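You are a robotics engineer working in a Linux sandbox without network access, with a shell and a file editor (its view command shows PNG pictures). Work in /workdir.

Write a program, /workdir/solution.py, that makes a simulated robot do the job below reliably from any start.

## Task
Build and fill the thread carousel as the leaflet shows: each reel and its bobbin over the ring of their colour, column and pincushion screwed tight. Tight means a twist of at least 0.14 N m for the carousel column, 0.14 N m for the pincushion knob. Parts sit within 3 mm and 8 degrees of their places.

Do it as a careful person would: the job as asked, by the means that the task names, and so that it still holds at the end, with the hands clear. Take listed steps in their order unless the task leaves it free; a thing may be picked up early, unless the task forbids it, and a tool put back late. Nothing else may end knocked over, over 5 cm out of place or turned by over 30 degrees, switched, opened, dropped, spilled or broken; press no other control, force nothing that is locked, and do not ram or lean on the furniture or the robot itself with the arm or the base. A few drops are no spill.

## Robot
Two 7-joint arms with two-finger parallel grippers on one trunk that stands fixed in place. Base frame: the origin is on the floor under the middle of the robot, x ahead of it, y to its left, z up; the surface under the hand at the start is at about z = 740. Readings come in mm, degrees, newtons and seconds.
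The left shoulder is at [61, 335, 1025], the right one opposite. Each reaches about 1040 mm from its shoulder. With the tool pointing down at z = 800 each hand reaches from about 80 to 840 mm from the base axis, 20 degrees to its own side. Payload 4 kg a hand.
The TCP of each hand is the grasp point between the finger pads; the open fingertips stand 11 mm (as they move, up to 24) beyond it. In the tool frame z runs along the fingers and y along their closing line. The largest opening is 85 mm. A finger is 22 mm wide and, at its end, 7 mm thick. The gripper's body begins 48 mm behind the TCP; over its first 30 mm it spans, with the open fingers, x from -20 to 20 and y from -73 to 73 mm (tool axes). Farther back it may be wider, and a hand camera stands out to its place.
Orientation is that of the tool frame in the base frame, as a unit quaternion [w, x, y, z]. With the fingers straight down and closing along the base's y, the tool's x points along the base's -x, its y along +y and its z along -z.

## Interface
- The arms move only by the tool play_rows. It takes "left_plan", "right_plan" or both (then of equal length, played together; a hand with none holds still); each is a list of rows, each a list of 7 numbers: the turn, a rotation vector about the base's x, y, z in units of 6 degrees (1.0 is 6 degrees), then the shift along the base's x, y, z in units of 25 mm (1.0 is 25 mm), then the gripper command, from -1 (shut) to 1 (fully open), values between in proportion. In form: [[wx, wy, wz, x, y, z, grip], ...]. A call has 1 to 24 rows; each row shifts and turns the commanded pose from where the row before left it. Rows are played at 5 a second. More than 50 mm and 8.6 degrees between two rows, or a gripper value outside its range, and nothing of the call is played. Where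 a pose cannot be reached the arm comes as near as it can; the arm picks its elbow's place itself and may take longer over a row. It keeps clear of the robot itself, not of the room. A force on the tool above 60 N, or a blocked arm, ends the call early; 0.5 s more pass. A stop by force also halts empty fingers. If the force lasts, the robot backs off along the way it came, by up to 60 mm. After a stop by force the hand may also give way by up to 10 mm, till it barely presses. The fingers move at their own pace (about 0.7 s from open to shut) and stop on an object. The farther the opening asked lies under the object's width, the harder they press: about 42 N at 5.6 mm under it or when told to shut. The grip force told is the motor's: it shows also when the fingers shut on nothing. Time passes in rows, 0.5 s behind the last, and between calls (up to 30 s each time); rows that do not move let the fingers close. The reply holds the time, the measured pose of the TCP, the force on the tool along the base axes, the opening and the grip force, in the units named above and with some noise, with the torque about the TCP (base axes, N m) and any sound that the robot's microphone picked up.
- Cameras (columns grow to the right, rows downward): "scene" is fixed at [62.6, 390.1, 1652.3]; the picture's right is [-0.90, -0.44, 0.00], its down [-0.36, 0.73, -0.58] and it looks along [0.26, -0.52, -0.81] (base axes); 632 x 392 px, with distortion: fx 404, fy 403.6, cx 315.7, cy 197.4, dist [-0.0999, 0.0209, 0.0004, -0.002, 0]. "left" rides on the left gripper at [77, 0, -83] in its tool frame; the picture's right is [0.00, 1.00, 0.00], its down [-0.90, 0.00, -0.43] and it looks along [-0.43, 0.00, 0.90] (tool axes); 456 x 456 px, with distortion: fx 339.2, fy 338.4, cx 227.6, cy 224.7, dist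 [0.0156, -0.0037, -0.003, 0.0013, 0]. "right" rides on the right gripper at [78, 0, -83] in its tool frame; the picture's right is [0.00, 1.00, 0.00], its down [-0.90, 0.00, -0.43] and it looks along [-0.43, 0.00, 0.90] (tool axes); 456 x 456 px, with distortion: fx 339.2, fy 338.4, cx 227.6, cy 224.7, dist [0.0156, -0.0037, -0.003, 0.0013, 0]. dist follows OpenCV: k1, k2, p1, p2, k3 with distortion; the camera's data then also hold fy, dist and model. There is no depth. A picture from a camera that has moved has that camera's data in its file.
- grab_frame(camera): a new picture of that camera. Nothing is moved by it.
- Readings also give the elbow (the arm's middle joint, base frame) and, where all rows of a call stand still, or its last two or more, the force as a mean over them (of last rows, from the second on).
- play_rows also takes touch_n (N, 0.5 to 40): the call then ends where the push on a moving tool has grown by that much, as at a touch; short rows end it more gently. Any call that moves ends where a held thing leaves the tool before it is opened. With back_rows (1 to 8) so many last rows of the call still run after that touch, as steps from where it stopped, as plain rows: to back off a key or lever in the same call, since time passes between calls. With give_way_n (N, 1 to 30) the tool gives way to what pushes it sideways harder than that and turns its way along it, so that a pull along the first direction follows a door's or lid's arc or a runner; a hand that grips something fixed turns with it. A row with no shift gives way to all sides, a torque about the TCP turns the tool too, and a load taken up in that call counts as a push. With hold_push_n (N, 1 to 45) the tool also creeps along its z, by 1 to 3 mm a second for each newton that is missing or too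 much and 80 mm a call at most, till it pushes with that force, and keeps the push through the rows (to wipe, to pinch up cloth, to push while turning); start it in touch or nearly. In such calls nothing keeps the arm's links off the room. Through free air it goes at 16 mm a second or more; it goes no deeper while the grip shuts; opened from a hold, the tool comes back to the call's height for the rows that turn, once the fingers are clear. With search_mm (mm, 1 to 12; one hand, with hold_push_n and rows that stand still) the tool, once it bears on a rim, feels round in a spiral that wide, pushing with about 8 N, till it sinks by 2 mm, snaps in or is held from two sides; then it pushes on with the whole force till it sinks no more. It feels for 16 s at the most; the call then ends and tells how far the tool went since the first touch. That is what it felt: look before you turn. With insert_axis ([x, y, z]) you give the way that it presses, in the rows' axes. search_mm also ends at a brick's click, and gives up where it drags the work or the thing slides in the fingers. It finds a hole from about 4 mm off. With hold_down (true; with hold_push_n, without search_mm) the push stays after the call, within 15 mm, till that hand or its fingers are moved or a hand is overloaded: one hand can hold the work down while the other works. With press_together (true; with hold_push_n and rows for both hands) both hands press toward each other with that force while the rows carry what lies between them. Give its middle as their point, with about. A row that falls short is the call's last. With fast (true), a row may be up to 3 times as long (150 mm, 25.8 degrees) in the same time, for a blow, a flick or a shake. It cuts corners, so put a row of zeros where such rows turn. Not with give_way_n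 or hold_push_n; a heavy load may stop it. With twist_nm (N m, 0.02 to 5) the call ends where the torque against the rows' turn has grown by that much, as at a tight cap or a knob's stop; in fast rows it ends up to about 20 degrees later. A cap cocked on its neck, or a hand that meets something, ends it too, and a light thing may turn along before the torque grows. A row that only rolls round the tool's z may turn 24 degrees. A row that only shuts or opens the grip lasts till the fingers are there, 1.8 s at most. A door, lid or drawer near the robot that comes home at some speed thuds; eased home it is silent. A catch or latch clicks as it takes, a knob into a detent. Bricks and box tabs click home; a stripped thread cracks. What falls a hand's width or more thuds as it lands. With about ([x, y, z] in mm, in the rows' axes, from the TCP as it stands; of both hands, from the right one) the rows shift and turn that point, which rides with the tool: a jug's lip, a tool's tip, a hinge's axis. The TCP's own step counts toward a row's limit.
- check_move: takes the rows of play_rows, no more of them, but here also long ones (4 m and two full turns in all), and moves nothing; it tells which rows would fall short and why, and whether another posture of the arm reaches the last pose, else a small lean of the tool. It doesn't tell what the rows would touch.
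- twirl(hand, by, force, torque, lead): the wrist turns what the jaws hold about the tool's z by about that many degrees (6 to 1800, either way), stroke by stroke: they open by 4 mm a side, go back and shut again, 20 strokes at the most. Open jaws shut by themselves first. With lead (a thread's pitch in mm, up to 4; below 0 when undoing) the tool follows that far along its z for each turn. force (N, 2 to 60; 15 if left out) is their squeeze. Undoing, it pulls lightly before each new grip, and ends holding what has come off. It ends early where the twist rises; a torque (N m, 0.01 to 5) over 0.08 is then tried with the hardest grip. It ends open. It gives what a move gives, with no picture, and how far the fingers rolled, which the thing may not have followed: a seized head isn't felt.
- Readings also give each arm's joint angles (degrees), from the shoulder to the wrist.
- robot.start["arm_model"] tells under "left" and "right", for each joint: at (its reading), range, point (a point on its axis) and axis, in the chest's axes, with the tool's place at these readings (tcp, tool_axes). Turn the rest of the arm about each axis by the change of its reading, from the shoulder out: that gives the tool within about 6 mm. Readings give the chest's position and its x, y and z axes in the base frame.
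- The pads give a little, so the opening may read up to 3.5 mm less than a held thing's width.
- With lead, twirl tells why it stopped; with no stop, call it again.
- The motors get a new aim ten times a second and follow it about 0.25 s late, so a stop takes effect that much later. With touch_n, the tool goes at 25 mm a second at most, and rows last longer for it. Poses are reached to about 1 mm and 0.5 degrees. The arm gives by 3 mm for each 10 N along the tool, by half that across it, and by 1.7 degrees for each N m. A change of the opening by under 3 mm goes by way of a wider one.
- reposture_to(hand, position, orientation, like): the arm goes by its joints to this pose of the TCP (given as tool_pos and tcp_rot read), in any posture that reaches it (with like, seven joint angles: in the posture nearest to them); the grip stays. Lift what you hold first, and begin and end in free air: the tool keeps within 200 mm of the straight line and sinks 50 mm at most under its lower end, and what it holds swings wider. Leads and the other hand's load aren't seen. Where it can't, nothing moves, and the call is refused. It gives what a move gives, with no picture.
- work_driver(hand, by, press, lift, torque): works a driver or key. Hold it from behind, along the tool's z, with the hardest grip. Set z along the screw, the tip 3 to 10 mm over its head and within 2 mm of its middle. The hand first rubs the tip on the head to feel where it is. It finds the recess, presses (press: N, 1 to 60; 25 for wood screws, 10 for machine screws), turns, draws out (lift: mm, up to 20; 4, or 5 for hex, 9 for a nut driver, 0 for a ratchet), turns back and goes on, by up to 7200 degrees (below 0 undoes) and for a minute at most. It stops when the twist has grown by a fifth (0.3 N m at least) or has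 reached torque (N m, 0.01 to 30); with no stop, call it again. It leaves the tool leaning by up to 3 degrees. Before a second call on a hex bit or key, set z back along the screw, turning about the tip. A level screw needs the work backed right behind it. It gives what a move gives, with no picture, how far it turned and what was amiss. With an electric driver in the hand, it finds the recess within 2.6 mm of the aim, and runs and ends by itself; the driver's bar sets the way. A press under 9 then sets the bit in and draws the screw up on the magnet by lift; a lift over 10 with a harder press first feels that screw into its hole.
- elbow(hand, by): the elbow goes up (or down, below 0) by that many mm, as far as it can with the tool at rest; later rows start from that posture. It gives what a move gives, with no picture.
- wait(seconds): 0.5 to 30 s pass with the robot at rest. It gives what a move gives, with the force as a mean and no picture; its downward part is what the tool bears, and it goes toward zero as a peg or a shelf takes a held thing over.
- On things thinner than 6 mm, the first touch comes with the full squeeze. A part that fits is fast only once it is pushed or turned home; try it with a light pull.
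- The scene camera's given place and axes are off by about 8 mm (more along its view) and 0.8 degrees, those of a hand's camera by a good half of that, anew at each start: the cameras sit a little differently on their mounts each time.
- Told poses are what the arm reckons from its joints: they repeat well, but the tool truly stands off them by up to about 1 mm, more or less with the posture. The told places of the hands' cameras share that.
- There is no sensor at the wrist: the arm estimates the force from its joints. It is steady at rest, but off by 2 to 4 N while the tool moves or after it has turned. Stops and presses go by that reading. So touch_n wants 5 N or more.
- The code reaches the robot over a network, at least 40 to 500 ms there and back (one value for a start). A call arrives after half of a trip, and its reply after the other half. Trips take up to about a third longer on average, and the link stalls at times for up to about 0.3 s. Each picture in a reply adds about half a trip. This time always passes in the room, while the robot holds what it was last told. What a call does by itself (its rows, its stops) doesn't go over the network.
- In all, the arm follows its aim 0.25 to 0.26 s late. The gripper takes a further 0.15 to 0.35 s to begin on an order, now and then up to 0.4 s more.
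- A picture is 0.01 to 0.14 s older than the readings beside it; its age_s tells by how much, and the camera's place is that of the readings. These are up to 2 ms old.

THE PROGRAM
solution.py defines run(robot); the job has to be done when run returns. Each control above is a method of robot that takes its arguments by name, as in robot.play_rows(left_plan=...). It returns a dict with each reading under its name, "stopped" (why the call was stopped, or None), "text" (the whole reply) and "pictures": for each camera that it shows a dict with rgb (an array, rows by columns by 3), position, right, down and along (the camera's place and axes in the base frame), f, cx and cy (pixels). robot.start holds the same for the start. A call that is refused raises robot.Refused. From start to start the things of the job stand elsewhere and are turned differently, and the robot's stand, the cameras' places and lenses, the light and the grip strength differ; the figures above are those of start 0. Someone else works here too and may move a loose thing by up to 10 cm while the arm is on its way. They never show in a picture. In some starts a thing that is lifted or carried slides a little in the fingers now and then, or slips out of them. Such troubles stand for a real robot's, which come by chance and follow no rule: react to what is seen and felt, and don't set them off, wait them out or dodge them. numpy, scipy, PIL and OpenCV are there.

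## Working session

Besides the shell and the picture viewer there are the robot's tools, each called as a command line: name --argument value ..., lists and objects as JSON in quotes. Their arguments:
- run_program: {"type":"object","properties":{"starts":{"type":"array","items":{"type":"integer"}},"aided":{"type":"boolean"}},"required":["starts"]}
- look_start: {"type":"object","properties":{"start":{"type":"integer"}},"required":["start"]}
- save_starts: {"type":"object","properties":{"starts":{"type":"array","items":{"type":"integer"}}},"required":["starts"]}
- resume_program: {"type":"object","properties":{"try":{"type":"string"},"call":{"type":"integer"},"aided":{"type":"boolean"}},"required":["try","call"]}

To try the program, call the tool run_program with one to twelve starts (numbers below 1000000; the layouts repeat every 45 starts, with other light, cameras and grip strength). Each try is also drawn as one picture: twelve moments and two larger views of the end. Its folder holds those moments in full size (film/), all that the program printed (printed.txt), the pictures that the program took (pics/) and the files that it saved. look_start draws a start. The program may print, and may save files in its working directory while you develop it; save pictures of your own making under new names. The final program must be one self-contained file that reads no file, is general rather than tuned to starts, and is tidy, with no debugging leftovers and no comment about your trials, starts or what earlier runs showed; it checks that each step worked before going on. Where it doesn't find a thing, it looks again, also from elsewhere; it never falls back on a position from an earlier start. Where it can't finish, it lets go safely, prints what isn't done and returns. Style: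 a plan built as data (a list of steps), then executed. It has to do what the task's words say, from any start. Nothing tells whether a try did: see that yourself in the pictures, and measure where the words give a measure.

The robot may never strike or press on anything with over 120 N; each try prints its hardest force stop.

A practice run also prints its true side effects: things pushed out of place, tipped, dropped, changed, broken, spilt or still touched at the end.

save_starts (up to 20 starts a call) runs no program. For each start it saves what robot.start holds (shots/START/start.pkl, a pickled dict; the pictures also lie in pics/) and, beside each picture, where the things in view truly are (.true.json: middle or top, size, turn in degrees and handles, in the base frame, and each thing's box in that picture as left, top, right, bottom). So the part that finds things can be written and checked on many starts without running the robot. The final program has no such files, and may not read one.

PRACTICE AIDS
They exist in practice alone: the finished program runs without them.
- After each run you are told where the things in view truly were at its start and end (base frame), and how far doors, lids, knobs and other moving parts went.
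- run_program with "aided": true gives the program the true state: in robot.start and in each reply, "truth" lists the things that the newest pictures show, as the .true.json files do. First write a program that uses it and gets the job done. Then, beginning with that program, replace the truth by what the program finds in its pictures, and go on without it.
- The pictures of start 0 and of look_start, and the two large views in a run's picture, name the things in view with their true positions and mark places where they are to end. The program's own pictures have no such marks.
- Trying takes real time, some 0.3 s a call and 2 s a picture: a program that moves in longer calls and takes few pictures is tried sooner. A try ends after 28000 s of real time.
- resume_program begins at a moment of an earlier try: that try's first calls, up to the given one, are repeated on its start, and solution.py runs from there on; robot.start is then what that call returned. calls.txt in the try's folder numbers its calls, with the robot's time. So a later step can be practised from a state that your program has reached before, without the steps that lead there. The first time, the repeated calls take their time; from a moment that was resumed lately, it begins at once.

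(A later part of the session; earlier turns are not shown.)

run_program --starts '[183,189,186,192,194,196,200,208,215,217,181,211]' --aided true

```text
start 183: the program ran to its end; ended at 1497 s after 608 calls; force stops 0; side effects: none; picture: runs/023_start183/film.png
truly, at the start (base frame, mm): carousel foot middle [463.0, 20.0, 774.0], turned -95.0 degrees; nylon bearing washer middle [606.0, -260.0, 748.0], turned 57.0 degrees; large carousel tier middle [345.0, 356.0, 764.0], turned -154.0 degrees; small carousel tier middle [549.0, 412.0, 762.0], turned 63.0 degrees; wooden reel peg middle [559.0, -133.0, 791.0], turned -90.0 degrees; cotton reel middle [460.0, -163.0, 776.0], turned -176.0 degrees; steel bobbin middle [302.0, -115.0, 755.0], turned 93.0 degrees; wooden reel peg middle [559.0, -193.0, 791.0], turned -90.0 degrees; cotton reel middle [360.0, -316.0, 776.0], turned -138.0 degrees; steel bobbin middle [482.0, -399.0, 746.0], turned -104.0 degrees; wooden reel peg middle [559.0, -253.0, 791.0], turned -90.0 degrees; cotton reel middle [288.0, -373.0, 767.0], turned -51.0 degrees; steel bobbin middle [279.0, 21.0, 746.0], turned 145.0 degrees; wooden reel peg middle [559.0, -313.0, 791.0], turned -90.0 degrees; cotton reel middle [370.0, -239.0, 776.0], turned 124.0 degrees; steel bobbin middle [466.0, -295.0, 755.0], turned 153.0 degrees
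truly, at the end (base frame, mm): large carousel tier middle [463.0, 19.0, 780.0], turned -165.0 degrees; small carousel tier middle [463.0, 19.0, 886.0], turned 75.0 degrees; wooden reel peg middle [403.0, 2.0, 810.0], turned -87.0 degrees; cotton reel middle [522.0, 35.0, 806.0], turned -128.0 degrees; steel bobbin middle [523.0, 35.0, 839.0], turned 140.0 degrees; wooden reel peg middle [480.0, -41.0, 810.0], turned -99.0 degrees; cotton reel middle [447.0, 78.0, 806.0], turned -151.0 degrees; steel bobbin middle [447.0, 77.0, 839.0], turned 18.0 degrees; wooden reel peg middle [522.0, 35.0, 810.0], turned -89.0 degrees; cotton reel middle [402.0, 3.0, 806.0], turned -65.0 degrees; steel bobbin middle [403.0, 3.0, 839.0], turned 131.0 degrees; wooden reel peg middle [447.0, 78.0, 810.0], turned -91.0 degrees; cotton reel middle [480.0, -41.0, 806.0], turned 141.0 degrees; steel bobbin middle [481.0, -41.0, 839.0], turned 138.0 degrees; china thimble middle [495.0, 11.0, 891.0], turned -122.0 degrees; china thimble middle [454.0, 51.0, 891.0], turned 60.0 degrees
The carousel is built and filled.

start 189: the program ran to its end; ended at 1811 s after 727 calls; force stops 0; side effects: none; picture: runs/023_start189/film.png
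truly, at the start (base frame, mm): carousel foot middle [631.0, 93.0, 774.0], turned -93.0 degrees; nylon bearing washer middle [482.0, 96.0, 742.0], turned 131.0 degrees; large carousel tier middle [513.0, 345.0, 764.0], turned 63.0 degrees; small carousel tier middle [709.0, 427.0, 765.0], turned 91.0 degrees; wooden reel peg middle [709.0, -83.0, 791.0], turned -90.0 degrees; cotton reel middle [775.0, -156.0, 767.0], turned 127.0 degrees; steel bobbin middle [518.0, -241.0, 755.0], turned -133.0 degrees; wooden reel peg middle [709.0, -143.0, 791.0], turned -90.0 degrees; cotton reel middle [696.0, -12.0, 755.0], turned 174.0 degrees; steel bobbin middle [602.0, -210.0, 755.0], turned 40.0 degrees; wooden reel peg middle [709.0, -203.0, 791.0], turned -90.0 degrees; cotton reel middle [438.0, -17.0, 767.0], turned 12.0 degrees; steel bobbin middle [511.0, -32.0, 750.0], turned -1.0 degrees; wooden reel peg middle [709.0, -263.0, 791.0], turned -90.0 degrees; cotton reel middle [618.0, -261.0, 776.0], turned 105.0 degrees; steel bobbin middle [501.0, -305.0, 751.0], turned 121.0 degrees
truly, at the end (base frame, mm): carousel foot middle [630.0, 92.0, 774.0], turned -106.0 degrees; large carousel tier middle [629.0, 92.0, 780.0], turned 55.0 degrees; small carousel tier middle [629.0, 92.0, 886.0], turned 55.0 degrees; wooden reel peg middle [665.0, 143.0, 810.0], turned -86.0 degrees; cotton reel middle [594.0, 41.0, 806.0], turned 147.0 degrees; steel bobbin middle [593.0, 43.0, 839.0], turned -99.0 degrees; wooden reel peg middle [578.0, 128.0, 810.0], turned -102.0 degrees; cotton reel middle [679.0, 56.0, 806.0], turned -63.0 degrees; steel bobbin middle [679.0, 56.0, 839.0], turned 26.0 degrees; wooden reel peg middle [593.0, 42.0, 810.0], turned -99.0 degrees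; cotton reel middle [665.0, 144.0, 806.0], turned 0.0 degrees; steel bobbin middle [664.0, 144.0, 839.0], turned -110.0 degrees; wooden reel peg middle [679.0, 56.0, 810.0], turned -79.0 degrees; cotton reel middle [578.0, 127.0, 806.0], turned 57.0 degrees; steel bobbin middle [579.0, 128.0, 839.0], turned -133.0 degrees; china thimble middle [656.0, 73.0, 891.0], turned -137.0 degrees
washer: the washer slipped out of the fingers
yellow bobbin: the left hand did not get where it should
The carousel is built and filled.

start 186: the program ran to its end; ended at 1721 s after 625 calls; force stops 0; side effects: none; picture: runs/023_start186/film.png
truly, at the start (base frame, mm): carousel foot middle [535.0, -16.0, 774.0], turned -95.0 degrees; nylon bearing washer middle [348.0, -474.0, 742.0], turned -16.0 degrees; large carousel tier middle [400.0, 314.0, 764.0], turned 37.0 degrees; small carousel tier middle [624.0, 319.0, 765.0], turned 91.0 degrees; wooden reel peg middle [609.0, -183.0, 791.0], turned -90.0 degrees; cotton reel middle [647.0, -101.0, 755.0], turned -179.0 degrees; steel bobbin middle [542.0, -141.0, 751.0], turned 6.0 degrees; wooden reel peg middle [609.0, -243.0, 791.0], turned -90.0 degrees; cotton reel middle [355.0, -350.0, 776.0], turned -141.0 degrees; steel bobbin middle [484.0, -438.0, 746.0], turned 161.0 degrees; wooden reel peg middle [609.0, -303.0, 791.0], turned -90.0 degrees; cotton reel middle [569.0, -392.0, 776.0], turned 149.0 degrees; steel bobbin middle [414.0, -347.0, 755.0], turned 130.0 degrees; wooden reel peg middle [609.0, -363.0, 791.0], turned -90.0 degrees; cotton reel middle [382.0, -60.0, 767.0], turned 179.0 degrees; steel bobbin middle [496.0, -261.0, 755.0], turned -169.0 degrees
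truly, at the end (base frame, mm): carousel foot middle [535.0, -16.0, 774.0], turned -95.0 degrees; large carousel tier middle [535.0, -16.0, 780.0], turned 42.0 degrees; small carousel tier middle [535.0, -16.0, 886.0], turned 43.0 degrees; cotton reel middle [489.0, -57.0, 806.0], turned 4.0 degrees; steel bobbin middle [488.0, -57.0, 839.0], turned 12.0 degrees; cotton reel middle [494.0, 30.0, 806.0], turned -178.0 degrees; steel bobbin middle [495.0, 30.0, 839.0], turned 147.0 degrees; china thimble middle [557.0, -40.0, 891.0], turned -116.0 degrees; china thimble middle [504.0, -23.0, 891.0], turned 9.0 degrees; carousel column middle [535.0, -16.0, 855.0], turned -93.0 degrees; pincushion knob middle [535.0, -16.0, 919.0], turned 93.0 degrees; black bobbin basket middle [522.0, -706.0, 747.0], turned -90.0 degrees; reel board middle [497.0, -273.0, 752.0], turned -90.0 degrees; tier board middle [504.0, 227.0, 744.0], turned -93.0 degrees; plastic bobbin middle [522.0, -771.0, 746.0], turned -90.0 degrees; yellow buttonhole cam middle [607.0, -698.0, 747.0], turned -90.0 degrees
yellow bobbin: the left hand did not get where it should
The carousel is built and filled.

start 192: the program ran to its end; ended at 960 s after 426 calls; force stops 0; side effects: none; picture: runs/023_start192/film.png
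truly, at the start (base frame, mm): carousel foot middle [581.0, -64.0, 774.0], turned -78.0 degrees; nylon bearing washer middle [598.0, -530.0, 742.0], turned -64.0 degrees; large carousel tier middle [455.0, 289.0, 764.0], turned 25.0 degrees; small carousel tier middle [629.0, 289.0, 765.0], turned -103.0 degrees; wooden reel peg middle [609.0, -233.0, 791.0], turned -90.0 degrees; cotton reel middle [696.0, -316.0, 755.0], turned 89.0 degrees; steel bobbin middle [324.0, -87.0, 746.0], turned 135.0 degrees; wooden reel peg middle [609.0, -293.0, 791.0], turned -90.0 degrees; cotton reel middle [434.0, -401.0, 776.0], turned 57.0 degrees; steel bobbin middle [385.0, -182.0, 746.0], turned 3.0 degrees; wooden reel peg middle [609.0, -353.0, 791.0], turned -90.0 degrees; cotton reel middle [422.0, -225.0, 776.0], turned 179.0 degrees; steel bobbin middle [659.0, -389.0, 750.0], turned -87.0 degrees; wooden reel peg middle [609.0, -413.0, 791.0], turned -90.0 degrees; cotton reel middle [356.0, -494.0, 767.0], turned -123.0 degrees; steel bobbin middle [451.0, -98.0, 746.0], turned 59.0 degrees
truly, at the end (base frame, mm): carousel foot middle [581.0, -64.0, 774.0], turned -78.0 degrees; large carousel tier middle [581.0, -64.0, 780.0], turned 20.0 degrees; wooden reel peg middle [609.0, -233.0, 791.0], turned -90.0 degrees; steel bobbin middle [324.0, -87.0, 746.0], turned 135.0 degrees; cotton reel middle [434.0, -401.0, 776.0], turned 57.0 degrees; steel bobbin middle [385.0, -182.0, 746.0], turned 3.0 degrees; cotton reel middle [422.0, -225.0, 776.0], turned 179.0 degrees; cotton reel middle [356.0, -494.0, 767.0], turned -123.0 degrees; steel bobbin middle [451.0, -98.0, 746.0], turned 59.0 degrees; china thimble middle [403.0, -90.0, 752.0], turned 110.0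 degrees; china thimble middle [427.0, -477.0, 752.0], turned -73.0 degrees; carousel column middle [449.0, 169.0, 762.0], turned 38.0 degrees; pincushion knob middle [357.0, 49.0, 760.0], turned -151.0 degrees; reel board middle [497.0, -323.0, 752.0], turned -90.0 degrees; black bobbin basket middle [522.0, -756.0, 747.0], turned -90.0 degrees
column: the column slipped out of the fingers
column: the column is not where it was
column: the column is not where it was
column: the column is not where it was
column: there is no way for the left hand to [451. 249. 849.]
column: the left hand did not get where it should
Stopped: the column could not be fitted.
Not done: column, green peg, blue peg, red peg, yellow peg, green reel, blue reel, red reel, yellow reel, green bobbin, blue bobbin, red bobbin, yellow bobbin, small tier, knob, first thimble, second thimble, third thimble

start 194: the program ran to its end; ended at 1800 s after 693 calls; force stops 0; side effects: none; picture: runs/023_start194/film.png
truly, at the start (base frame, mm): carousel foot middle [499.0, 35.0, 774.0], turned -90.0 degrees; nylon bearing washer middle [487.0, -385.0, 742.0], turned 175.0 degrees; large carousel tier middle [372.0, 304.0, 764.0], turned 159.0 degrees; small carousel tier middle [588.0, 358.0, 765.0], turned 142.0 degrees; wooden reel peg middle [559.0, -133.0, 791.0], turned -90.0 degrees; cotton reel middle [313.0, -308.0, 776.0], turned -12.0 degrees; steel bobbin middle [295.0, -83.0, 750.0], turned -165.0 degrees; wooden reel peg middle [559.0, -193.0, 791.0], turned -90.0 degrees; cotton reel middle [292.0, 25.0, 767.0], turned -177.0 degrees; steel bobbin middle [578.0, -400.0, 746.0], turned -74.0 degrees; wooden reel peg middle [559.0, -253.0, 791.0], turned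 -90.0 degrees; cotton reel middle [398.0, -48.0, 755.0], turned -1.0 degrees; steel bobbin middle [299.0, 152.0, 755.0], turned -54.0 degrees; wooden reel peg middle [559.0, -313.0, 791.0], turned -90.0 degrees; cotton reel middle [273.0, -221.0, 767.0], turned 103.0 degrees; steel bobbin middle [366.0, 103.0, 746.0], turned 131.0 degrees
truly, at the end (base frame, mm): carousel foot middle [499.0, 35.0, 774.0], turned -90.0 degrees; large carousel tier middle [499.0, 35.0, 780.0], turned 160.0 degrees; small carousel tier middle [499.0, 35.0, 886.0], turned 70.0 degrees; wooden reel peg middle [519.0, 93.0, 810.0], turned -92.0 degrees; cotton reel middle [477.0, -23.0, 806.0], turned -42.0 degrees; steel bobbin middle [477.0, -23.0, 839.0], turned -169.0 degrees; wooden reel peg middle [440.0, 56.0, 810.0], turned -88.0 degrees; cotton reel middle [557.0, 14.0, 806.0], turned -147.0 degrees; steel bobbin middle [557.0, 15.0, 839.0], turned -72.0 degrees; cotton reel middle [519.0, 93.0, 806.0], turned -6.0 degrees; steel bobbin middle [519.0, 94.0, 839.0], turned -55.0 degrees; wooden reel peg middle [557.0, 14.0, 810.0], turned -88.0 degrees; cotton reel middle [440.0, 56.0, 806.0], turned 136.0 degrees; steel bobbin middle [441.0, 56.0, 839.0], turned 132.0 degrees; china thimble middle [530.0, 23.0, 891.0], turned -31.0 degrees; china thimble middle [494.0, 67.0, 891.0], turned 171.0 degrees
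knob: the knob slipped out of the fingers
first thimble: the thimble slipped out of the fingers
The carousel is built and filled.

start 196: the program ran to its end; ended at 405 s after 210 calls; force stops 0; side effects: none; picture: runs/023_start196/film.png
truly, at the start (base frame, mm): carousel foot middle [438.0, 41.0, 774.0], turned 93.0 degrees; nylon bearing washer middle [240.0, -345.0, 749.0], turned -88.0 degrees; large carousel tier middle [316.0, 355.0, 764.0], turned 140.0 degrees; small carousel tier middle [256.0, 146.0, 765.0], turned -40.0 degrees; wooden reel peg middle [509.0, -133.0, 791.0], turned -90.0 degrees; cotton reel middle [276.0, -269.0, 776.0], turned 178.0 degrees; steel bobbin middle [302.0, -387.0, 746.0], turned -135.0 degrees; wooden reel peg middle [509.0, -193.0, 791.0], turned -90.0 degrees; cotton reel middle [603.0, 15.0, 767.0], turned -47.0 degrees; steel bobbin middle [395.0, -355.0, 751.0], turned -131.0 degrees; wooden reel peg middle [509.0, -253.0, 791.0], turned -90.0 degrees; cotton reel middle [434.0, -227.0, 776.0], turned 52.0 degrees; steel bobbin middle [216.0, -274.0, 746.0], turned -63.0 degrees; wooden reel peg middle [509.0, -313.0, 791.0], turned -90.0 degrees; cotton reel middle [362.0, -439.0, 767.0], turned -85.0 degrees; steel bobbin middle [576.0, -271.0, 746.0], turned 110.0 degrees
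truly, at the end (base frame, mm): carousel foot middle [438.0, 41.0, 774.0], turned 93.0 degrees; nylon bearing washer middle [326.0, -156.0, 765.0], turned -179.0 degrees; large carousel tier middle [316.0, 355.0, 764.0], turned 140.0 degrees; cotton reel middle [276.0, -269.0, 776.0], turned 178.0 degrees; steel bobbin middle [302.0, -387.0, 746.0], turned -135.0 degrees; wooden reel peg middle [509.0, -193.0, 791.0], turned -90.0 degrees; cotton reel middle [603.0, 15.0, 767.0], turned -47.0 degrees; steel bobbin middle [395.0, -355.0, 751.0], turned -131.0 degrees; wooden reel peg middle [509.0, -253.0, 791.0], turned -90.0 degrees; cotton reel middle [434.0, -227.0, 776.0], turned 52.0 degrees; steel bobbin middle [216.0, -274.0, 746.0], turned -63.0 degrees; wooden reel peg middle [509.0, -313.0, 791.0], turned -90.0 degrees; cotton reel middle [362.0, -439.0, 767.0], turned -85.0 degrees; steel bobbin middle [576.0, -271.0, 746.0], turned 110.0 degrees; china thimble middle [327.0, 17.0, 752.0], turned 118.0 degrees; china thimble middle [516.0, -421.0, 752.0], turned -27.0 degrees
washer: there is no way to take the washer
Stopped: the washer could not be fitted.
Not done: washer, large tier, column, green peg, blue peg, red peg, yellow peg, green reel, blue reel, red reel, yellow reel, green bobbin, blue bobbin, red bobbin, yellow bobbin, small tier, knob, first thimble, second thimble, third thimble

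start 200: the program ran to its end; ended at 1117 s after 482 calls; force stops 0; side effects: none; picture: runs/023_start200/film.png
truly, at the start (base frame, mm): carousel foot middle [606.0, 125.0, 774.0], turned -78.0 degrees; nylon bearing washer middle [424.0, -197.0, 751.0], turned 77.0 degrees; large carousel tier middle [444.0, 415.0, 764.0], turned -95.0 degrees; small carousel tier middle [704.0, 484.0, 764.0], turned -118.0 degrees; wooden reel peg middle [659.0, -33.0, 791.0], turned -90.0 degrees; cotton reel middle [440.0, 74.0, 767.0], turned 84.0 degrees; steel bobbin middle [628.0, -94.0, 755.0], turned -173.0 degrees; wooden reel peg middle [659.0, -93.0, 791.0], turned -90.0 degrees; cotton reel middle [560.0, -244.0, 776.0], turned 11.0 degrees; steel bobbin middle [558.0, -160.0, 755.0], turned 140.0 degrees; wooden reel peg middle [659.0, -153.0, 791.0], turned -90.0 degrees; cotton reel middle [726.0, -259.0, 767.0], turned -35.0 degrees; steel bobbin middle [750.0, -170.0, 746.0], turned -150.0 degrees; wooden reel peg middle [659.0, -213.0, 791.0], turned -90.0 degrees; cotton reel middle [745.0, 15.0, 767.0], turned 152.0 degrees; steel bobbin middle [514.0, -224.0, 755.0], turned 14.0 degrees
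truly, at the end (base frame, mm): carousel foot middle [607.0, 125.0, 774.0], turned -79.0 degrees; large carousel tier middle [607.0, 125.0, 780.0], turned -98.0 degrees; small carousel tier middle [704.0, 484.0, 764.0], turned -118.0 degrees; wooden reel peg middle [600.0, 66.0, 810.0], turned -78.0 degrees; cotton reel middle [440.0, 74.0, 767.0], turned 84.0 degrees; steel bobbin middle [566.0, -30.0, 755.0], turned -169.0 degrees; wooden reel peg middle [669.0, 119.0, 810.0], turned -74.0 degrees; cotton reel middle [563.0, -243.0, 776.0], turned 11.0 degrees; steel bobbin middle [560.0, -159.0, 755.0], turned 140.0 degrees; cotton reel middle [726.0, -259.0, 767.0], turned -35.0 degrees; wooden reel peg middle [662.0, -209.0, 791.0], turned -93.0 degrees; cotton reel middle [745.0, 15.0, 767.0], turned 152.0 degrees; steel bobbin middle [517.0, -223.0, 755.0], turned 15.0 degrees; china thimble middle [409.0, -300.0, 752.0], turned -69.0 degrees; china thimble middle [369.0, -166.0, 752.0], turned 114.0 degrees; carousel column middle [607.0, 125.0, 855.0], turned -91.0 degrees
large tier: the large tier slipped out of the fingers
red peg: the peg slipped out of the fingers
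red peg: there is no way to take the peg
red peg: the right hand did not get where it should
red peg: there is no way to take the peg
red peg: the fingers met something on the way to the peg
red peg: the fingers met something on the way to the peg
red peg: the right hand did not get where it should
red peg: the right hand did not get where it should
red peg: there is no way to take the peg
red peg: the right hand did not get where it should
Stopped: the red peg could not be fitted.
Not done: red peg, yellow peg, green reel, blue reel, red reel, yellow reel, green bobbin, blue bobbin, red bobbin, yellow bobbin, small tier, knob, first thimble, second thimble, third thimble

start 208: the program ran to its end; ended at 1674 s after 707 calls; force stops 0; side effects: none; picture: runs/023_start208/film.png
truly, at the start (base frame, mm): carousel foot middle [375.0, -26.0, 774.0], turned 108.0 degrees; nylon bearing washer middle [452.0, -253.0, 751.0], turned -116.0 degrees; large carousel tier middle [411.0, 296.0, 764.0], turned 93.0 degrees; small carousel tier middle [619.0, 322.0, 763.0], turned -40.0 degrees; wooden reel peg middle [559.0, -183.0, 791.0], turned -90.0 degrees; cotton reel middle [425.0, -348.0, 776.0], turned -46.0 degrees; steel bobbin middle [403.0, 115.0, 755.0], turned -140.0 degrees; wooden reel peg middle [559.0, -243.0, 791.0], turned -90.0 degrees; cotton reel middle [591.0, 32.0, 767.0], turned -1.0 degrees; steel bobbin middle [605.0, -166.0, 750.0], turned 39.0 degrees; wooden reel peg middle [559.0, -303.0, 791.0], turned -90.0 degrees; cotton reel middle [277.0, -237.0, 767.0], turned 124.0 degrees; steel bobbin middle [565.0, -405.0, 751.0], turned -153.0 degrees; wooden reel peg middle [559.0, -363.0, 791.0], turned -90.0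 degrees; cotton reel middle [496.0, -352.0, 776.0], turned 72.0 degrees; steel bobbin middle [514.0, -52.0, 746.0], turned 163.0 degrees
truly, at the end (base frame, mm): carousel foot middle [375.0, -26.0, 774.0], turned 108.0 degrees; large carousel tier middle [375.0, -26.0, 780.0], turned 98.0 degrees; small carousel tier middle [375.0, -26.0, 886.0], turned -51.0 degrees; cotton reel middle [436.0, -19.0, 806.0], turned -30.0 degrees; steel bobbin middle [437.0, -18.0, 839.0], turned 175.0 degrees; wooden reel peg middle [384.0, -87.0, 810.0], turned -27.0 degrees; cotton reel middle [367.0, 35.0, 806.0], turned 15.0 degrees; steel bobbin middle [367.0, 35.0, 839.0], turned -71.0 degrees; wooden reel peg middle [437.0, -18.0, 810.0], turned -87.0 degrees; cotton reel middle [314.0, -34.0, 806.0], turned 158.0 degrees; steel bobbin middle [314.0, -33.0, 839.0], turned -28.0 degrees; cotton reel middle [384.0, -87.0, 806.0], turned 60.0 degrees; steel bobbin middle [383.0, -86.0, 839.0], turned 178.0 degrees; china thimble middle [405.0, -36.0, 891.0], turned 12.0 degrees; china thimble middle [370.0, 6.0, 891.0], turned -7.0 degrees; china thimble middle [350.0, -47.0, 891.0], turned -155.0 degrees
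green bobbin: the green bobbin is not where it was
first thimble: the thimble is not where it was
The carousel is built and filled.

start 215: the program ran to its end; ended at 1638 s after 711 calls; force stops 0; side effects: none; picture: runs/023_start215/film.png
truly, at the start (base frame, mm): carousel foot middle [466.0, -33.0, 774.0], turned 81.0 degrees; nylon bearing washer middle [279.0, -369.0, 742.0], turned -56.0 degrees; large carousel tier middle [357.0, 263.0, 764.0], turned 79.0 degrees; small carousel tier middle [596.0, 320.0, 765.0], turned -101.0 degrees; wooden reel peg middle [559.0, -183.0, 791.0], turned -90.0 degrees; cotton reel middle [258.0, -256.0, 767.0], turned 57.0 degrees; steel bobbin middle [582.0, 20.0, 746.0], turned -5.0 degrees; wooden reel peg middle [559.0, -243.0, 791.0], turned -90.0 degrees; cotton reel middle [554.0, -432.0, 755.0], turned -1.0 degrees; steel bobbin middle [326.0, 37.0, 746.0], turned -20.0 degrees; wooden reel peg middle [559.0, -303.0, 791.0], turned -90.0 degrees; cotton reel middle [393.0, -173.0, 776.0], turned 36.0 degrees; steel bobbin middle [622.0, -190.0, 746.0], turned 14.0 degrees; wooden reel peg middle [559.0, -363.0, 791.0], turned -90.0 degrees; cotton reel middle [653.0, -222.0, 767.0], turned -90.0 degrees; steel bobbin middle [317.0, -252.0, 755.0], turned 14.0 degrees
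truly, at the end (base frame, mm): large carousel tier middle [465.0, -33.0, 780.0], turned 79.0 degrees; small carousel tier middle [466.0, -33.0, 886.0], turned -160.0 degrees; cotton reel middle [453.0, -94.0, 806.0], turned 43.0 degrees; steel bobbin middle [454.0, -93.0, 839.0], turned -4.0 degrees; steel bobbin middle [527.0, -43.0, 839.0], turned -18.0 degrees; cotton reel middle [477.0, 28.0, 806.0], turned 37.0 degrees; steel bobbin middle [477.0, 28.0, 839.0], turned 16.0 degrees; cotton reel middle [404.0, -20.0, 806.0], turned -88.0 degrees; steel bobbin middle [404.0, -21.0, 839.0], turned 29.0 degrees; china thimble middle [497.0, -38.0, 891.0], turned 39.0 degrees; china thimble middle [445.0, -57.0, 891.0], turned -152.0 degrees; china thimble middle [454.0, -2.0, 891.0], turned -104.0 degrees; pincushion knob middle [466.0, -33.0, 919.0], turned 15.0 degrees; black bobbin basket middle [472.0, -706.0, 747.0], turned -90.0 degrees; reel board middle [447.0, -273.0, 752.0], turned -90.0 degrees; yellow buttonhole cam middle [557.0, -699.0, 747.0], turned -90.0 degrees
green reel: the green reel is not where it was
first thimble: the left hand did not get where it should
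first thimble: the first thimble does not go on
The carousel is built and filled.

start 217: the program ran to its end; ended at 1404 s after 670 calls; force stops 0; side effects: none; picture: runs/023_start217/film.png
truly, at the start (base frame, mm): carousel foot middle [470.0, -30.0, 774.0], turned -89.0 degrees; nylon bearing washer middle [440.0, -443.0, 742.0], turned 2.0 degrees; large carousel tier middle [436.0, 308.0, 764.0], turned 92.0 degrees; small carousel tier middle [626.0, 326.0, 765.0], turned 28.0 degrees; wooden reel peg middle [609.0, -183.0, 791.0], turned -90.0 degrees; cotton reel middle [477.0, -384.0, 776.0], turned -104.0 degrees; steel bobbin middle [616.0, -130.0, 750.0], turned -177.0 degrees; wooden reel peg middle [609.0, -243.0, 791.0], turned -90.0 degrees; cotton reel middle [346.0, 42.0, 767.0], turned 170.0 degrees; steel bobbin middle [526.0, -404.0, 751.0], turned -30.0 degrees; wooden reel peg middle [609.0, -303.0, 791.0], turned -90.0 degrees; cotton reel middle [611.0, -443.0, 755.0], turned -177.0 degrees; steel bobbin middle [323.0, 103.0, 746.0], turned -77.0 degrees; wooden reel peg middle [609.0, -363.0, 791.0], turned -90.0 degrees; cotton reel middle [472.0, -153.0, 776.0], turned 145.0 degrees; steel bobbin middle [488.0, -256.0, 755.0], turned 100.0 degrees
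truly, at the end (base frame, mm): large carousel tier middle [470.0, -30.0, 780.0], turned 97.0 degrees; small carousel tier middle [471.0, -30.0, 886.0], turned -19.0 degrees; wooden reel peg middle [463.0, 32.0, 810.0], turned -93.0 degrees; cotton reel middle [477.0, -91.0, 806.0], turned -88.0 degrees; steel bobbin middle [478.0, -92.0, 839.0], turned -92.0 degrees; wooden reel peg middle [409.0, -38.0, 810.0], turned -85.0 degrees; cotton reel middle [531.0, -22.0, 806.0], turned -172.0 degrees; steel bobbin middle [532.0, -22.0, 839.0], turned 82.0 degrees; wooden reel peg middle [478.0, -91.0, 810.0], turned -89.0 degrees; cotton reel middle [462.0, 32.0, 806.0], turned -167.0 degrees; steel bobbin middle [464.0, 32.0, 839.0], turned -76.0 degrees; wooden reel peg middle [532.0, -22.0, 810.0], turned -86.0 degrees; cotton reel middle [409.0, -38.0, 806.0], turned -137.0 degrees; steel bobbin middle [410.0, -38.0, 839.0], turned 101.0 degrees; china thimble middle [502.0, -23.0, 891.0], turned 85.0 degrees; china thimble middle [449.0, -6.0, 891.0], turned -78.0 degrees
red reel: the red reel slipped out of the fingers
yellow reel: the yellow reel is not where it was
The carousel is built and filled.

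start 181: the program ran to its end; ended at 1787 s after 795 calls; force stops 0; side effects: none; picture: runs/023_start181/film.png
truly, at the start (base frame, mm): carousel foot middle [633.0, 108.0, 774.0], turned -10.0 degrees; nylon bearing washer middle [732.0, -272.0, 742.0], turned 159.0 degrees; large carousel tier middle [447.0, 422.0, 764.0], turned -8.0 degrees; small carousel tier middle [681.0, 492.0, 765.0], turned -95.0 degrees; wooden reel peg middle [659.0, -33.0, 791.0], turned -90.0 degrees; cotton reel middle [431.0, 167.0, 767.0], turned -154.0 degrees; steel bobbin middle [391.0, -154.0, 751.0], turned -66.0 degrees; wooden reel peg middle [659.0, -93.0, 791.0], turned -90.0 degrees; cotton reel middle [760.0, 117.0, 767.0], turned -108.0 degrees; steel bobbin middle [749.0, -67.0, 746.0], turned 47.0 degrees; wooden reel peg middle [659.0, -153.0, 791.0], turned -90.0 degrees; cotton reel middle [440.0, -34.0, 776.0], turned 12.0 degrees; steel bobbin middle [604.0, -272.0, 746.0], turned -104.0 degrees; wooden reel peg middle [659.0, -213.0, 791.0], turned -90.0 degrees; cotton reel middle [479.0, -276.0, 767.0], turned -142.0 degrees; steel bobbin middle [364.0, -207.0, 746.0], turned 166.0 degrees
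truly, at the end (base frame, mm): large carousel tier middle [633.0, 108.0, 780.0], turned -14.0 degrees; small carousel tier middle [633.0, 108.0, 886.0], turned -129.0 degrees; wooden reel peg middle [694.0, 94.0, 810.0], turned -58.0 degrees; cotton reel middle [573.0, 122.0, 806.0], turned -155.0 degrees; steel bobbin middle [573.0, 123.0, 839.0], turned -178.0 degrees; wooden reel peg middle [648.0, 169.0, 810.0], turned -119.0 degrees; cotton reel middle [619.0, 49.0, 806.0], turned -67.0 degrees; steel bobbin middle [620.0, 48.0, 839.0], turned 45.0 degrees; wooden reel peg middle [573.0, 123.0, 810.0], turned -115.0 degrees; cotton reel middle [694.0, 93.0, 806.0], turned 113.0 degrees; steel bobbin middle [694.0, 93.0, 839.0], turned -96.0 degrees; cotton reel middle [649.0, 169.0, 806.0], turned -97.0 degrees; steel bobbin middle [649.0, 169.0, 839.0], turned -121.0 degrees; china thimble middle [663.0, 120.0, 891.0], turned 30.0 degrees; china thimble middle [628.0, 76.0, 891.0], turned 129.0 degrees; china thimble middle [609.0, 129.0, 891.0], turned -109.0 degrees
yellow peg: the right hand did not get where it should
yellow peg: the right hand did not get where it should
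yellow peg: the right hand did not get where it should
yellow peg: the peg is not where it was
green bobbin: the green bobbin slipped out of the fingers
The carousel is built and filled.

start 211: the program ran to its end; ended at 1294 s after 576 calls; force stops 0; side effects: none; picture: runs/023_start211/film.png
truly, at the start (base frame, mm): carousel foot middle [595.0, 214.0, 774.0], turned 17.0 degrees; nylon bearing washer middle [399.0, 96.0, 751.0], turned 83.0 degrees; large carousel tier middle [480.0, 480.0, 764.0], turned 33.0 degrees; small carousel tier middle [685.0, 506.0, 765.0], turned -176.0 degrees; wooden reel peg middle [659.0, 67.0, 791.0], turned -90.0 degrees; cotton reel middle [563.0, -77.0, 776.0], turned -163.0 degrees; steel bobbin middle [742.0, 120.0, 746.0], turned 151.0 degrees; wooden reel peg middle [659.0, 7.0, 791.0], turned -90.0 degrees; cotton reel middle [650.0, -196.0, 767.0], turned -23.0 degrees; steel bobbin middle [399.0, -155.0, 751.0], turned -24.0 degrees; wooden reel peg middle [659.0, -53.0, 791.0], turned -90.0 degrees; cotton reel middle [744.0, -77.0, 767.0], turned -8.0 degrees; steel bobbin middle [557.0, -202.0, 746.0], turned -166.0 degrees; wooden reel peg middle [659.0, -113.0, 791.0], turned -90.0 degrees; cotton reel middle [454.0, 157.0, 767.0], turned 143.0 degrees; steel bobbin middle [484.0, -253.0, 746.0], turned -156.0 degrees
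truly, at the end (base frame, mm): carousel foot middle [595.0, 214.0, 774.0], turned 14.0 degrees; large carousel tier middle [595.0, 215.0, 780.0], turned 34.0 degrees; small carousel tier middle [595.0, 214.0, 886.0], turned 155.0 degrees; cotton reel middle [544.0, 180.0, 806.0], turned -88.0 degrees; steel bobbin middle [544.0, 180.0, 839.0], turned 180.0 degrees; wooden reel peg middle [645.0, 250.0, 810.0], turned -42.0 degrees; cotton reel middle [629.0, 163.0, 806.0], turned -7.0 degrees; steel bobbin middle [631.0, 163.0, 839.0], turned -1.0 degrees; wooden reel peg middle [560.0, 266.0, 810.0], turned -89.0 degrees; cotton reel middle [645.0, 250.0, 806.0], turned -68.0 degrees; steel bobbin middle [645.0, 249.0, 839.0], turned -121.0 degrees; wooden reel peg middle [630.0, 163.0, 810.0], turned -74.0 degrees; cotton reel middle [560.0, 266.0, 806.0], turned 127.0 degrees; steel bobbin middle [561.0, 266.0, 839.0], turned -156.0 degrees; china thimble middle [563.0, 211.0, 891.0], turned -92.0 degrees; china thimble middle [608.0, 244.0, 891.0], turned 98.0 degrees
red bobbin: the red bobbin is not where it was
The carousel is built and filled.
```

```bash
cd /workdir; awk '/^== column/{f=1} f' runs/023_start192/log.txt | grep -vE '^    #.*(play_ . +n[0-9]+ \[[^]]*\] F \[[^]]*\] Tz [-0-9.]+ g 85|repos)' | cut -c1-250 | head -120
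```

```text
== column after call 85 at 173s
  choose (<column [598.7 158.  747.8] tilt 0.0 s 0.95>, column) -> ([left cost 0.2 pick [598.8 158.  834.5  -0.    0.  -60. ] 0.1 place [581.8 -62.9 882.7   0.   -0.  -60. ] 0.0], True)  cpu 0.2
    #87 179s play_ l  n12 [610.5, 159.2, 914.3] F [0.9, -0.8, 0.0] Tz 0.08 g 40.0 0.1  
    #88 181s play_ l  n1 [610.5, 159.2, 914.2] F [1.6, 1.0, -0.4] Tz 0.06 g 84.8 0.2  
  update (<column [597.9 157.5 747.8] tilt 0.0 s 0.84>, column, (v89), 14) -> None  cpu 0.7
  choose (<column [597.9 157.5 747.8] tilt 0.0 s 0.84>, column, left) -> ([left cost 0.3 pick [597.9 157.5 834.5   0.    0.    0. ] 0.1 place [581.8 -62.9 882.7   0.   -0.    0. ] 0.1], True)  cpu 0.0
    #91 183s play_ l  n2 [598.5, 157.4, 912.1] F [1.0, 0.3, -1.1] Tz -0.01 g 84.8 0.0  
  update (<column [598.  157.5 747.8] tilt 0.0 s 0.90>, column, (v89, v92), 5) -> None  cpu 1.0
  choose (<column [598.  157.5 747.8] tilt 0.0 s 0.90>, column, left) -> ([left cost 0.2 pick [598.  157.5 834.5   0.    0.    0. ] 0.0 place [581.8 -62.9 882.7   0.   -0.    0. ] 0.1], True)  cpu 0.0
    #93 186s play_ l  n1 [598.6, 157.7, 912.0] F [0.7, -0.2, -0.8] Tz -0.04 g 35.2 0.1  
    #94 187s play_ l  n2 [597.8, 157.3, 897.1] F [2.0, 0.4, 0.7] Tz -0.01 g 35.2 0.0  
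    #95 190s play_ l {'touch_n': 7} n13 [597.7, 157.5, 835.0] F [-1.9, -0.6, -0.3] Tz -0.09 g 35.2 0.0  
    #96 192s play_ l  n1 [597.7, 157.6, 834.9] F [-2.3, -0.2, -0.1] Tz -0.06 g 25.9 21.6  
  grip (<column [598.  157.5 747.8] tilt 0.0 s 0.90>, [left cost 0.2 pick [598.  157.5 834.5   0.    0.    0. ] 0.0 place [581.8 -62.9 882.7   0.   -0.    0. ] 0.1]) -> None <column [ 0.7  0.  87.1] tilt 179.8 s 0.90> cpu 0.0
    #97 193s play_ l {'touch_n': 14} n5 [597.3, 157.3, 855.2] F [2.3, -0.3, -1.7] Tz -0.06 g 25.9 22.2  
    #99 195s play_ l  n8 [586.0, 1.8, 921.9] F [0.2, -0.6, 0.6] Tz 0.1 g 13.1 0.1 stopped in row 7 (left hand): the held thing left the tool 
    #100 196s play_ l  n1 [587.1, 5.2, 920.9] F [3.1, 0.1, -0.4] Tz 0.03 g 13.1 0.0  
    #101 198s play_ l  n1 [587.1, 5.1, 920.9] F [3.1, 0.2, -0.3] Tz 0.02 g 35.2 0.0  
    #102 200s play_ l  n5 [587.6, 5.8, 960.9] F [1.2, 0.9, -0.6] Tz 0.18 g 35.2 0.1  
    #103 204s play_ l  n14 [330.3, 502.3, 1040.0] F [1.6, 0.2, -1.0] Tz 0.11 g 35.2 0.1  
  recover (<column [588.1   4.4 833.8] tilt 0.6 s 0.90>) -> None  cpu 0.0
    #106 214s play_ l  n15 [578.8, -32.7, 915.2] F [1.8, 0.2, -1.3] Tz 0.02 g 35.2 0.0  
    #114 257s play_ r  n1 [330.2, -502.8, 1040.1] F [1.1, 0.3, 1.3] Tz -0.25 g 84.8 0.0  
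    #115 258s play_ r  n4 [234.4, -389.7, 976.5] F [0.0, 0.6, -0.2] Tz -0.07 g 84.8 0.0  
    #117 261s play_ r  n7 [234.8, -130.5, 976.9] F [0.0, 1.1, -0.2] Tz -0.08 g 84.8 0.1  
    #119 262s play_ r  n4 [386.2, -129.4, 977.3] F [-0.8, 2.7, 0.2] Tz -0.11 g 84.8 0.1  
    #121 265s play_ r  n7 [384.2, -390.3, 977.4] F [0.5, 1.6, -0.7] Tz -0.07 g 84.8 0.0  
    #123 267s play_ r  n4 [526.1, -389.6, 977.1] F [1.0, 2.9, 0.3] Tz -0.06 g 84.8 0.0  
    #125 269s play_ r  n7 [524.0, -129.3, 977.1] F [0.5, 2.1, 2.3] Tz -0.22 g 84.8 0.0  
    #127 271s play_ r  n3 [622.5, -130.9, 976.8] F [0.0, 1.1, 2.3] Tz -0.11 g 84.8 0.1  
    #129 274s play_ r  n7 [621.0, -390.1, 977.6] F [-0.5, 2.7, 0.9] Tz -0.24 g 84.8 0.0  
    #131 276s play_ r  n8 [330.0, -502.6, 1038.9] F [-0.3, 2.8, 1.5] Tz 0.06 g 84.8 0.1  
  search (<column [592.6  95.  764. ] tilt 90.7 s 0.64>, column) -> None  cpu 43.5
  choose (<column [592.6  95.  764. ] tilt 90.7 s 0.64>, column) -> ([left cost 20.2 pick [559.3  33.8 779.2  15.1 -47.8 -95.5] 4.1 place [ 556.3  167.8  815.4  -57.2   33.  -120. ] 5.0], False)  cpu 6.8
  update (<column [589.7 101.2 753.6] tilt 90.0 s 0.79>, column, (v151), 14) -> None  cpu 1.7
  choose (<column [589.7 101.2 753.6] tilt 90.0 s 0.79>, column, left) -> ([left cost 18.8 pick [566.6  40.8 775.5  11.6 -18.4  76.5] 3.7 place [450.9 250.1 812.2 -71.5  19.2  75. ] 3.9], False)  cpu 2.5
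  update (<column [591.3  96.2 760.9] tilt 87.9 s 0.65>, column, (v151, v154), 5) -> None  cpu 1.8
  choose (<column [591.3  96.2 760.9] tilt 87.9 s 0.65>, column, left) -> ([left cost 18.6 pick [558.3  32.5 779.1  22.3 -46.8 -90.4] 3.3 place [539.3 126.8 818.5  56.  -15.   75. ] 4.3], False)  cpu 6.5
  ! update (<column [591.3  96.2 760.9] tilt 87.9 s 0.65>, column, (v151, v154, v158), 5) Mishap('the column is not where it was')
  recover (<column [591.3  96.2 760.9] tilt 87.9 s 0.65>) -> None  cpu 0.0
    #169 408s play_ r  n4 [270.1, -389.5, 977.9] F [-1.9, -0.1, 0.6] Tz -0.05 g 84.8 0.2  
    #171 411s play_ r  n7 [269.5, -129.7, 976.3] F [-1.3, 1.5, 2.5] Tz -0.17 g 84.8 0.2  
    #173 413s play_ r  n4 [420.7, -130.6, 977.8] F [0.6, 1.3, 0.9] Tz -0.16 g 84.8 0.0  
    #175 416s play_ r  n7 [420.0, -389.5, 976.9] F [0.7, 1.5, -0.1] Tz -0.18 g 84.8 0.0  
    #177 418s play_ r  n4 [559.8, -390.9, 977.7] F [-0.5, 3.6, -1.6] Tz -0.22 g 84.8 0.0  
    #179 421s play_ r  n7 [559.0, -128.5, 976.5] F [-0.9, 1.6, 1.0] Tz -0.22 g 84.8 0.1  
    #181 422s play_ r  n3 [657.0, -130.9, 976.8] F [0.3, 1.2, -0.6] Tz -0.35 g 84.8 0.0  
    #183 425s play_ r  n7 [657.6, -389.7, 977.0] F [0.7, 2.0, 1.3] Tz -0.15 g 84.8 0.1  
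    #185 428s play_ r  n9 [329.8, -502.4, 1039.9] F [-1.3, 1.1, 0.4] Tz -0.16 g 84.8 0.2  
  search (<column [591.8  95.8 761.4] tilt 90.0 s 0.67>, column) -> None  cpu 47.7
  choose (<column [591.8  95.8 761.4] tilt 90.0 s 0.67>, column) -> ([left cost 20.3 pick [574.5  33.5 783.3  13.3 -17.3  81.8] 5.2 place [450.9 250.1 812.2 -71.5  19.2  75. ] 3.9], False)  cpu 6.3
  update (<column [590.2  94.5 759.7] tilt 86.2 s 0.75>, column, (v205), 14) -> None  cpu 1.6
  choose (<column [590.2  94.5 759.7] tilt 86.2 s 0.75>, column, left) -> ([left cost 19.1 pick [558.   31.  780.   21.4 -45.9 -89.2] 3.7 place [ 556.1  167.4  818.5  -50.2   29.  -120. ] 4.3], False)  cpu 7.2
  ! update (<column [590.2  94.5 759.7] tilt 86.2 s 0.75>, column, (v205, v208), 5) Mishap('the column is not where it was')
  recover (<column [590.2  94.5 759.7] tilt 86.2 s 0.75>) -> None  cpu 0.1
    #219 548s play_ r  n5 [200.1, -390.0, 977.2] F [0.7, -0.1, 1.1] Tz -0.21 g 84.8 0.1  
    #221 550s play_ r  n7 [199.8, -130.6, 976.5] F [-1.3, 1.3, 1.1] Tz -0.19 g 84.8 0.1  
    #223 552s play_ r  n4 [350.5, -130.0, 977.5] F [0.7, -0.3, 1.2] Tz -0.14 g 84.8 0.0  
    #225 555s play_ r  n7 [348.8, -390.1, 976.7] F [0.0, 1.8, 2.1] Tz -0.17 g 84.8 0.0  
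    #227 556s play_ r  n4 [490.8, -389.1, 977.0] F [-0.8, 1.9, -0.8] Tz -0.09 g 84.8 0.0  
    #229 559s play_ r  n7 [490.1, -129.6, 976.8] F [0.4, -0.5, 0.3] Tz -0.15 g 84.8 0.1  
    #231 560s play_ r  n3 [587.2, -130.8, 977.7] F [-2.0, 0.9, -1.2] Tz -0.25 g 84.8 0.1  
    #233 564s play_ r  n7 [587.6, -388.6, 976.3] F [-0.3, 2.3, 2.5] Tz -0.15 g 84.8 0.0  
    #235 567s play_ r  n7 [330.5, -503.5, 1039.7] F [0.5, 2.0, -0.3] Tz -0.05 g 84.8 0.1  
  search (<column [301.  139.2 753.6] tilt 90.0 s 0.65>, column) -> None  cpu 41.7
  choose (<column [301.  139.2 753.6] tilt 90.0 s 0.65>, column) -> ([left cost 13.4 pick [297.1  59.6 769.9  50.5 -10.6 -82.6] 5.2 place [545.  165.1 827.4 -40.    0.  -90. ] 2.6], False)  cpu 1.3
  ! update (<column [301.  139.2 753.6] tilt 90.0 s 0.65>, column, (v255), 14) Mishap('the column is not where it was')
  recover (<column [301.  139.2 753.6] tilt 90.0 s 0.65>) -> None  cpu 0.0
    #266 651s play_ r  n4 [234.6, -390.5, 977.4] F [0.3, 2.1, 0.0] Tz -0.14 g 84.8 0.0  
    #268 653s play_ r  n7 [233.9, -130.2, 976.5] F [-0.1, 1.0, 2.3] Tz -0.22 g 84.8 0.0  
    #270 655s play_ r  n4 [386.1, -130.0, 977.4] F [-1.6, 1.4, 1.1] Tz -0.16 g 84.8 0.0  
    #272 658s play_ r  n7 [384.4, -388.3, 976.4] F [-0.2, 2.7, 2.5] Tz -0.09 g 84.8 0.0  
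    #274 661s play_ r  n4 [525.1, -390.5, 976.8] F [-0.4, 1.4, 1.6] Tz -0.11 g 84.8 0.1  
    #276 664s play_ r  n7 [525.1, -129.5, 976.5] F [-0.9, 2.5, 0.0] Tz -0.27 g 84.8 0.1  
    #278 665s play_ r  n3 [622.5, -131.1, 977.4] F [0.0, 1.1, -0.1] Tz -0.2 g 84.8 0.0  
    #280 668s play_ r  n7 [621.2, -391.1, 976.4] F [0.6, 1.2, -0.2] Tz -0.07 g 84.8 0.0  
    #282 670s play_ r  n8 [329.9, -500.8, 1040.9] F [-0.1, 3.3, 0.5] Tz -0.09 g 84.8 0.1  
  search (<column [573.1  23.8 765.6] tilt 94.2 s 0.54>, column) -> None  cpu 30.6
  choose (<column [573.1  23.8 765.6] tilt 94.2 s 0.54>, column) -> ([left cost 8.6 pick [ 591.8  106.2  769.9  -62.6   14.2 -102.8] 5.0 place [455.5 228.2 831.7   0.   30.    0. ] 0.8], False)  cpu 0.6
  update (<column [576.3  24.  770.2] tilt 98.4 s 0.60>, column, (v302), 14) -> None  cpu 0.4
  choose (<column [576.3  24.  770.2] tilt 98.4 s 0.60>, column, left) -> ([left cost 9.7 pick [ 592.2  105.6  772.1  -67.1   13.1 -101. ] 5.5 place [477.1 141.2 829.7  15.   26.  -30. ] 0.8], False)  cpu 0.4
  update (<column [570.2  26.3 761.4] tilt 90.0 s 0.54>, column, (v302, v305), 5) -> None  cpu 1.2
  choose (<column [570.2  26.3 761.4] tilt 90.0 s 0.54>, column, left) -> ([left cost 7.5 pick [598.3 103.9 775.7 -63.2  27.1 -97.1] 3.7 place [459.3 224.4 830.2   5.7  21.3 -15. ] 0.7], False)  cpu 0.4
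    #306 716s play_ l  n1 [592.5, 106.7, 814.8] F [5.5, -0.8, 1.2] Tz -0.47 g 35.5 0.1  
    #307 718s play_ l  n4 [598.4, 104.0, 791.2] F [3.1, -1.1, 1.2] Tz -0.23 g 35.5 0.1  
    #308 719s play_ l {'touch_n': 7} n4 [599.0, 103.7, 776.4] F [0.2, 1.2, 0.0] Tz -0.02 g 35.5 0.0  
    #309 720s play_ l  n1 [598.9, 103.6, 775.9] F [-0.2, 1.9, -0.4] Tz 0.05 g 28.5 21.9  
  grip (<column [570.2  26.3 761.4] tilt 90.0 s 0.54>, [left cost 7.5 pick [598.3 103.9 775.7 -63.2  27.1 -97.1] 3.7 place [459.3 224.4 830.2   5.7  21.3 -15. ] 0.7]) -> None <column [16.9  0.  82. ] tilt 157.9 s 0.54> cpu 0.0
    #310 722s play_ l {'touch_n': 14} n5 [598.7, 103.6, 796.0] F [-0.7, -1.4, -2.5] Tz -0.04 g 28.2 22.2  
    #312 728s play_ l  n24 [460.7, 225.6, 861.0] F [-2.1, 0.4, -0.5] Tz -0.03 g 27.5 21.9  
  check_load ((v313)) -> None <column [16.9  0.  82. ] tilt 157.9 s 0.54>[-21.5  -0.  -53.1] cpu 0.1
    #314 730s play_ l  n3 [459.5, 224.7, 839.2] F [-5.0, 0.5, 1.5] Tz -0.29 g 27.5 21.2  
    #315 731s play_ l {'touch_n': 5} n3 [459.1, 223.9, 827.0] F [-0.9, 1.9, 1.8] Tz 0.1 g 27.5 21.8  
    #316 732s play_ l  n1 [458.8, 223.7, 826.2] F [0.2, 0.7, 0.7] Tz 0.1 g 34.9 0.0  
    #317 735s play_ l  n9 [459.7, 224.0, 907.1] F [0.9, 1.0, -2.6] Tz 0.06 g 34.9 0.1  
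  choose (<column [444.2 227.9 744.8] tilt 0.1 s 0.54>, column) -> ([left cost 0.4 pick [444.4 227.8 831.5   0.1   0.1 -15. ] 0.1 place [581.8 -62.9 882.7   0.   -0.  -15. ] 0.2], True)  cpu 0.0
    #319 738s play_ l  n13 [444.9, 214.7, 910.9] F [2.7, 0.3, -1.2] Tz 0.23 g 34.9 0.0  
  update (<column [498.9 213.1 761.4] tilt 90.0 s 0.80>, column, (v321), 14) -> None  cpu 0.4
  choose (<column [498.9 213.1 761.4] tilt 90.0 s 0.80>, column, left) -> ([left cost 14.9 pick [428.8 226.3 782.4   9.8 -19.4 -17.3] 1.8 place [450.6 249.2 818.9 -71.5  19.2  75. ] 3.9], False)  cpu 0.9
  update (<column [498.6 212.9 761.4] tilt 90.0 s 0.84>, column, (v321, v324), 5) -> None  cpu 0.8
  choose (<column [498.6 212.9 761.4] tilt 90.0 s 0.84>, column, left) -> ([left cost 14.4 pick [428.5 226.  782.4   9.9 -19.4 -17.2] 1.3 place [450.6 249.2 818.9 -71.5  19.2  75. ] 3.9], False)  cpu 1.6
    #325 749s play_ l  n1 [428.4, 227.0, 819.9] F [2.9, -0.4, 0.2] Tz 0.26 g 34.9 0.1  
    #326 750s play_ l  n2 [428.6, 226.5, 805.3] F [3.3, -1.7, -0.1] Tz 0.37 g 34.9 0.0  
    #327 751s play_ l {'touch_n': 7} n5 [428.6, 225.8, 781.9] F [0.4, 0.6, 0.6] Tz -0.07 g 34.9 0.0  
    #328 753s play_ l  n1 [428.9, 225.4, 782.1] F [0.3, 0.9, 0.9] Tz -0.14 g 28.2 21.8  
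  grip (<column [498.6 212.9 761.4] tilt 90.0 s 0.84>, [left cost 14.4 pick [428.5 226.  782.4   9.9 -19.4 -17.2] 1.3 place [450.6 249.2 818.9 -71.5  19.2  75. ] 3.9]) -> None <column [61.9 -0.  40.1] tilt 105.9 s 0.84> cpu 0.0
    #329 755s play_ l {'touch_n': 14} n5 [428.4, 225.5, 802.0] F [0.5, -1.1, -2.7] Tz 0.08 g 28.2 22.0  
    #330 check ['left hand would fall short: row 16 (row 16: joint 1, 6 at its end (1 is at the shoulder); short by 5.0 mm and 12.0 degrees; another posture of the arm reaches the last pose)']
    #331 check ['left hand would fall short: row 16 (row 16: joint 1, 6 at its end (1 is at the shoulder); short by 17.0 mm and 9.0 degrees; another posture of the arm reaches the last pose)']
    #332 756s play_ l  n1 [428.4, 225.6, 802.0] F [0.3, -0.3, -2.9] Tz 0.01 g 28.2 21.9  
    #334 757s play_ l  n1 [428.0, 225.9, 819.7] F [0.3, -0.1, -2.3] Tz -0.05 g 28.2 21.9  
    #335 760s play_ l {'touch_n': 6} n9 [429.5, 225.9, 781.1] F [-1.3, 0.6, 0.0] Tz -0.09 g 28.2 22.1 stopped in row 9 (left hand): TOUCH 
    #336 761s play_ l  n1 [429.4, 226.1, 781.9] F [-0.4, 0.2, -0.5] Tz -0.07 g 35.2 0.1  
    #337 762s play_ l  n4 [429.6, 226.0, 819.5] F [-0.4, 0.1, -0.2] Tz 0.07 g 35.2 0.0  
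    #338 765s play_ l  n9 [328.9, 501.4, 1039.3] F [-2.4, -0.4, -1.0] Tz 0.13 g 35.2 0.1  
  recover (<column [498.6 212.9 761.4] tilt 90.0 s 0.84>) -> None  cpu 0.1
  choose (<column [498.6 212.9 761.4] tilt 90.0 s 0.84>, column) -> ([right cost 13.4 pick [425.7 232.5 778.3  -6.2 -23.2 -15.1] 1.0 place [453.5 213.6 823.3  57.2  33.  -60. ] 3.4], False)  cpu 2.4
    #341 778s play_ r  n18 [437.4, 219.6, 868.9] F [0.1, 1.0, 0.1] Tz -0.08 g 84.8 0.0  
  update (<column [499.2 211.  761.4] tilt 90.0 s 0.75>, column, (v342), 14) -> None  cpu 0.8
  choose (<column [499.2 211.  761.4] tilt 90.0 s 0.75>, column, right) -> ([right cost 13.6 pick [426.3 230.6 778.3  -6.2 -23.2 -15. ] 1.2 place [453.5 213.6 823.3  57.2  33.  -60. ] 3.4], False)  cpu 2.1
```

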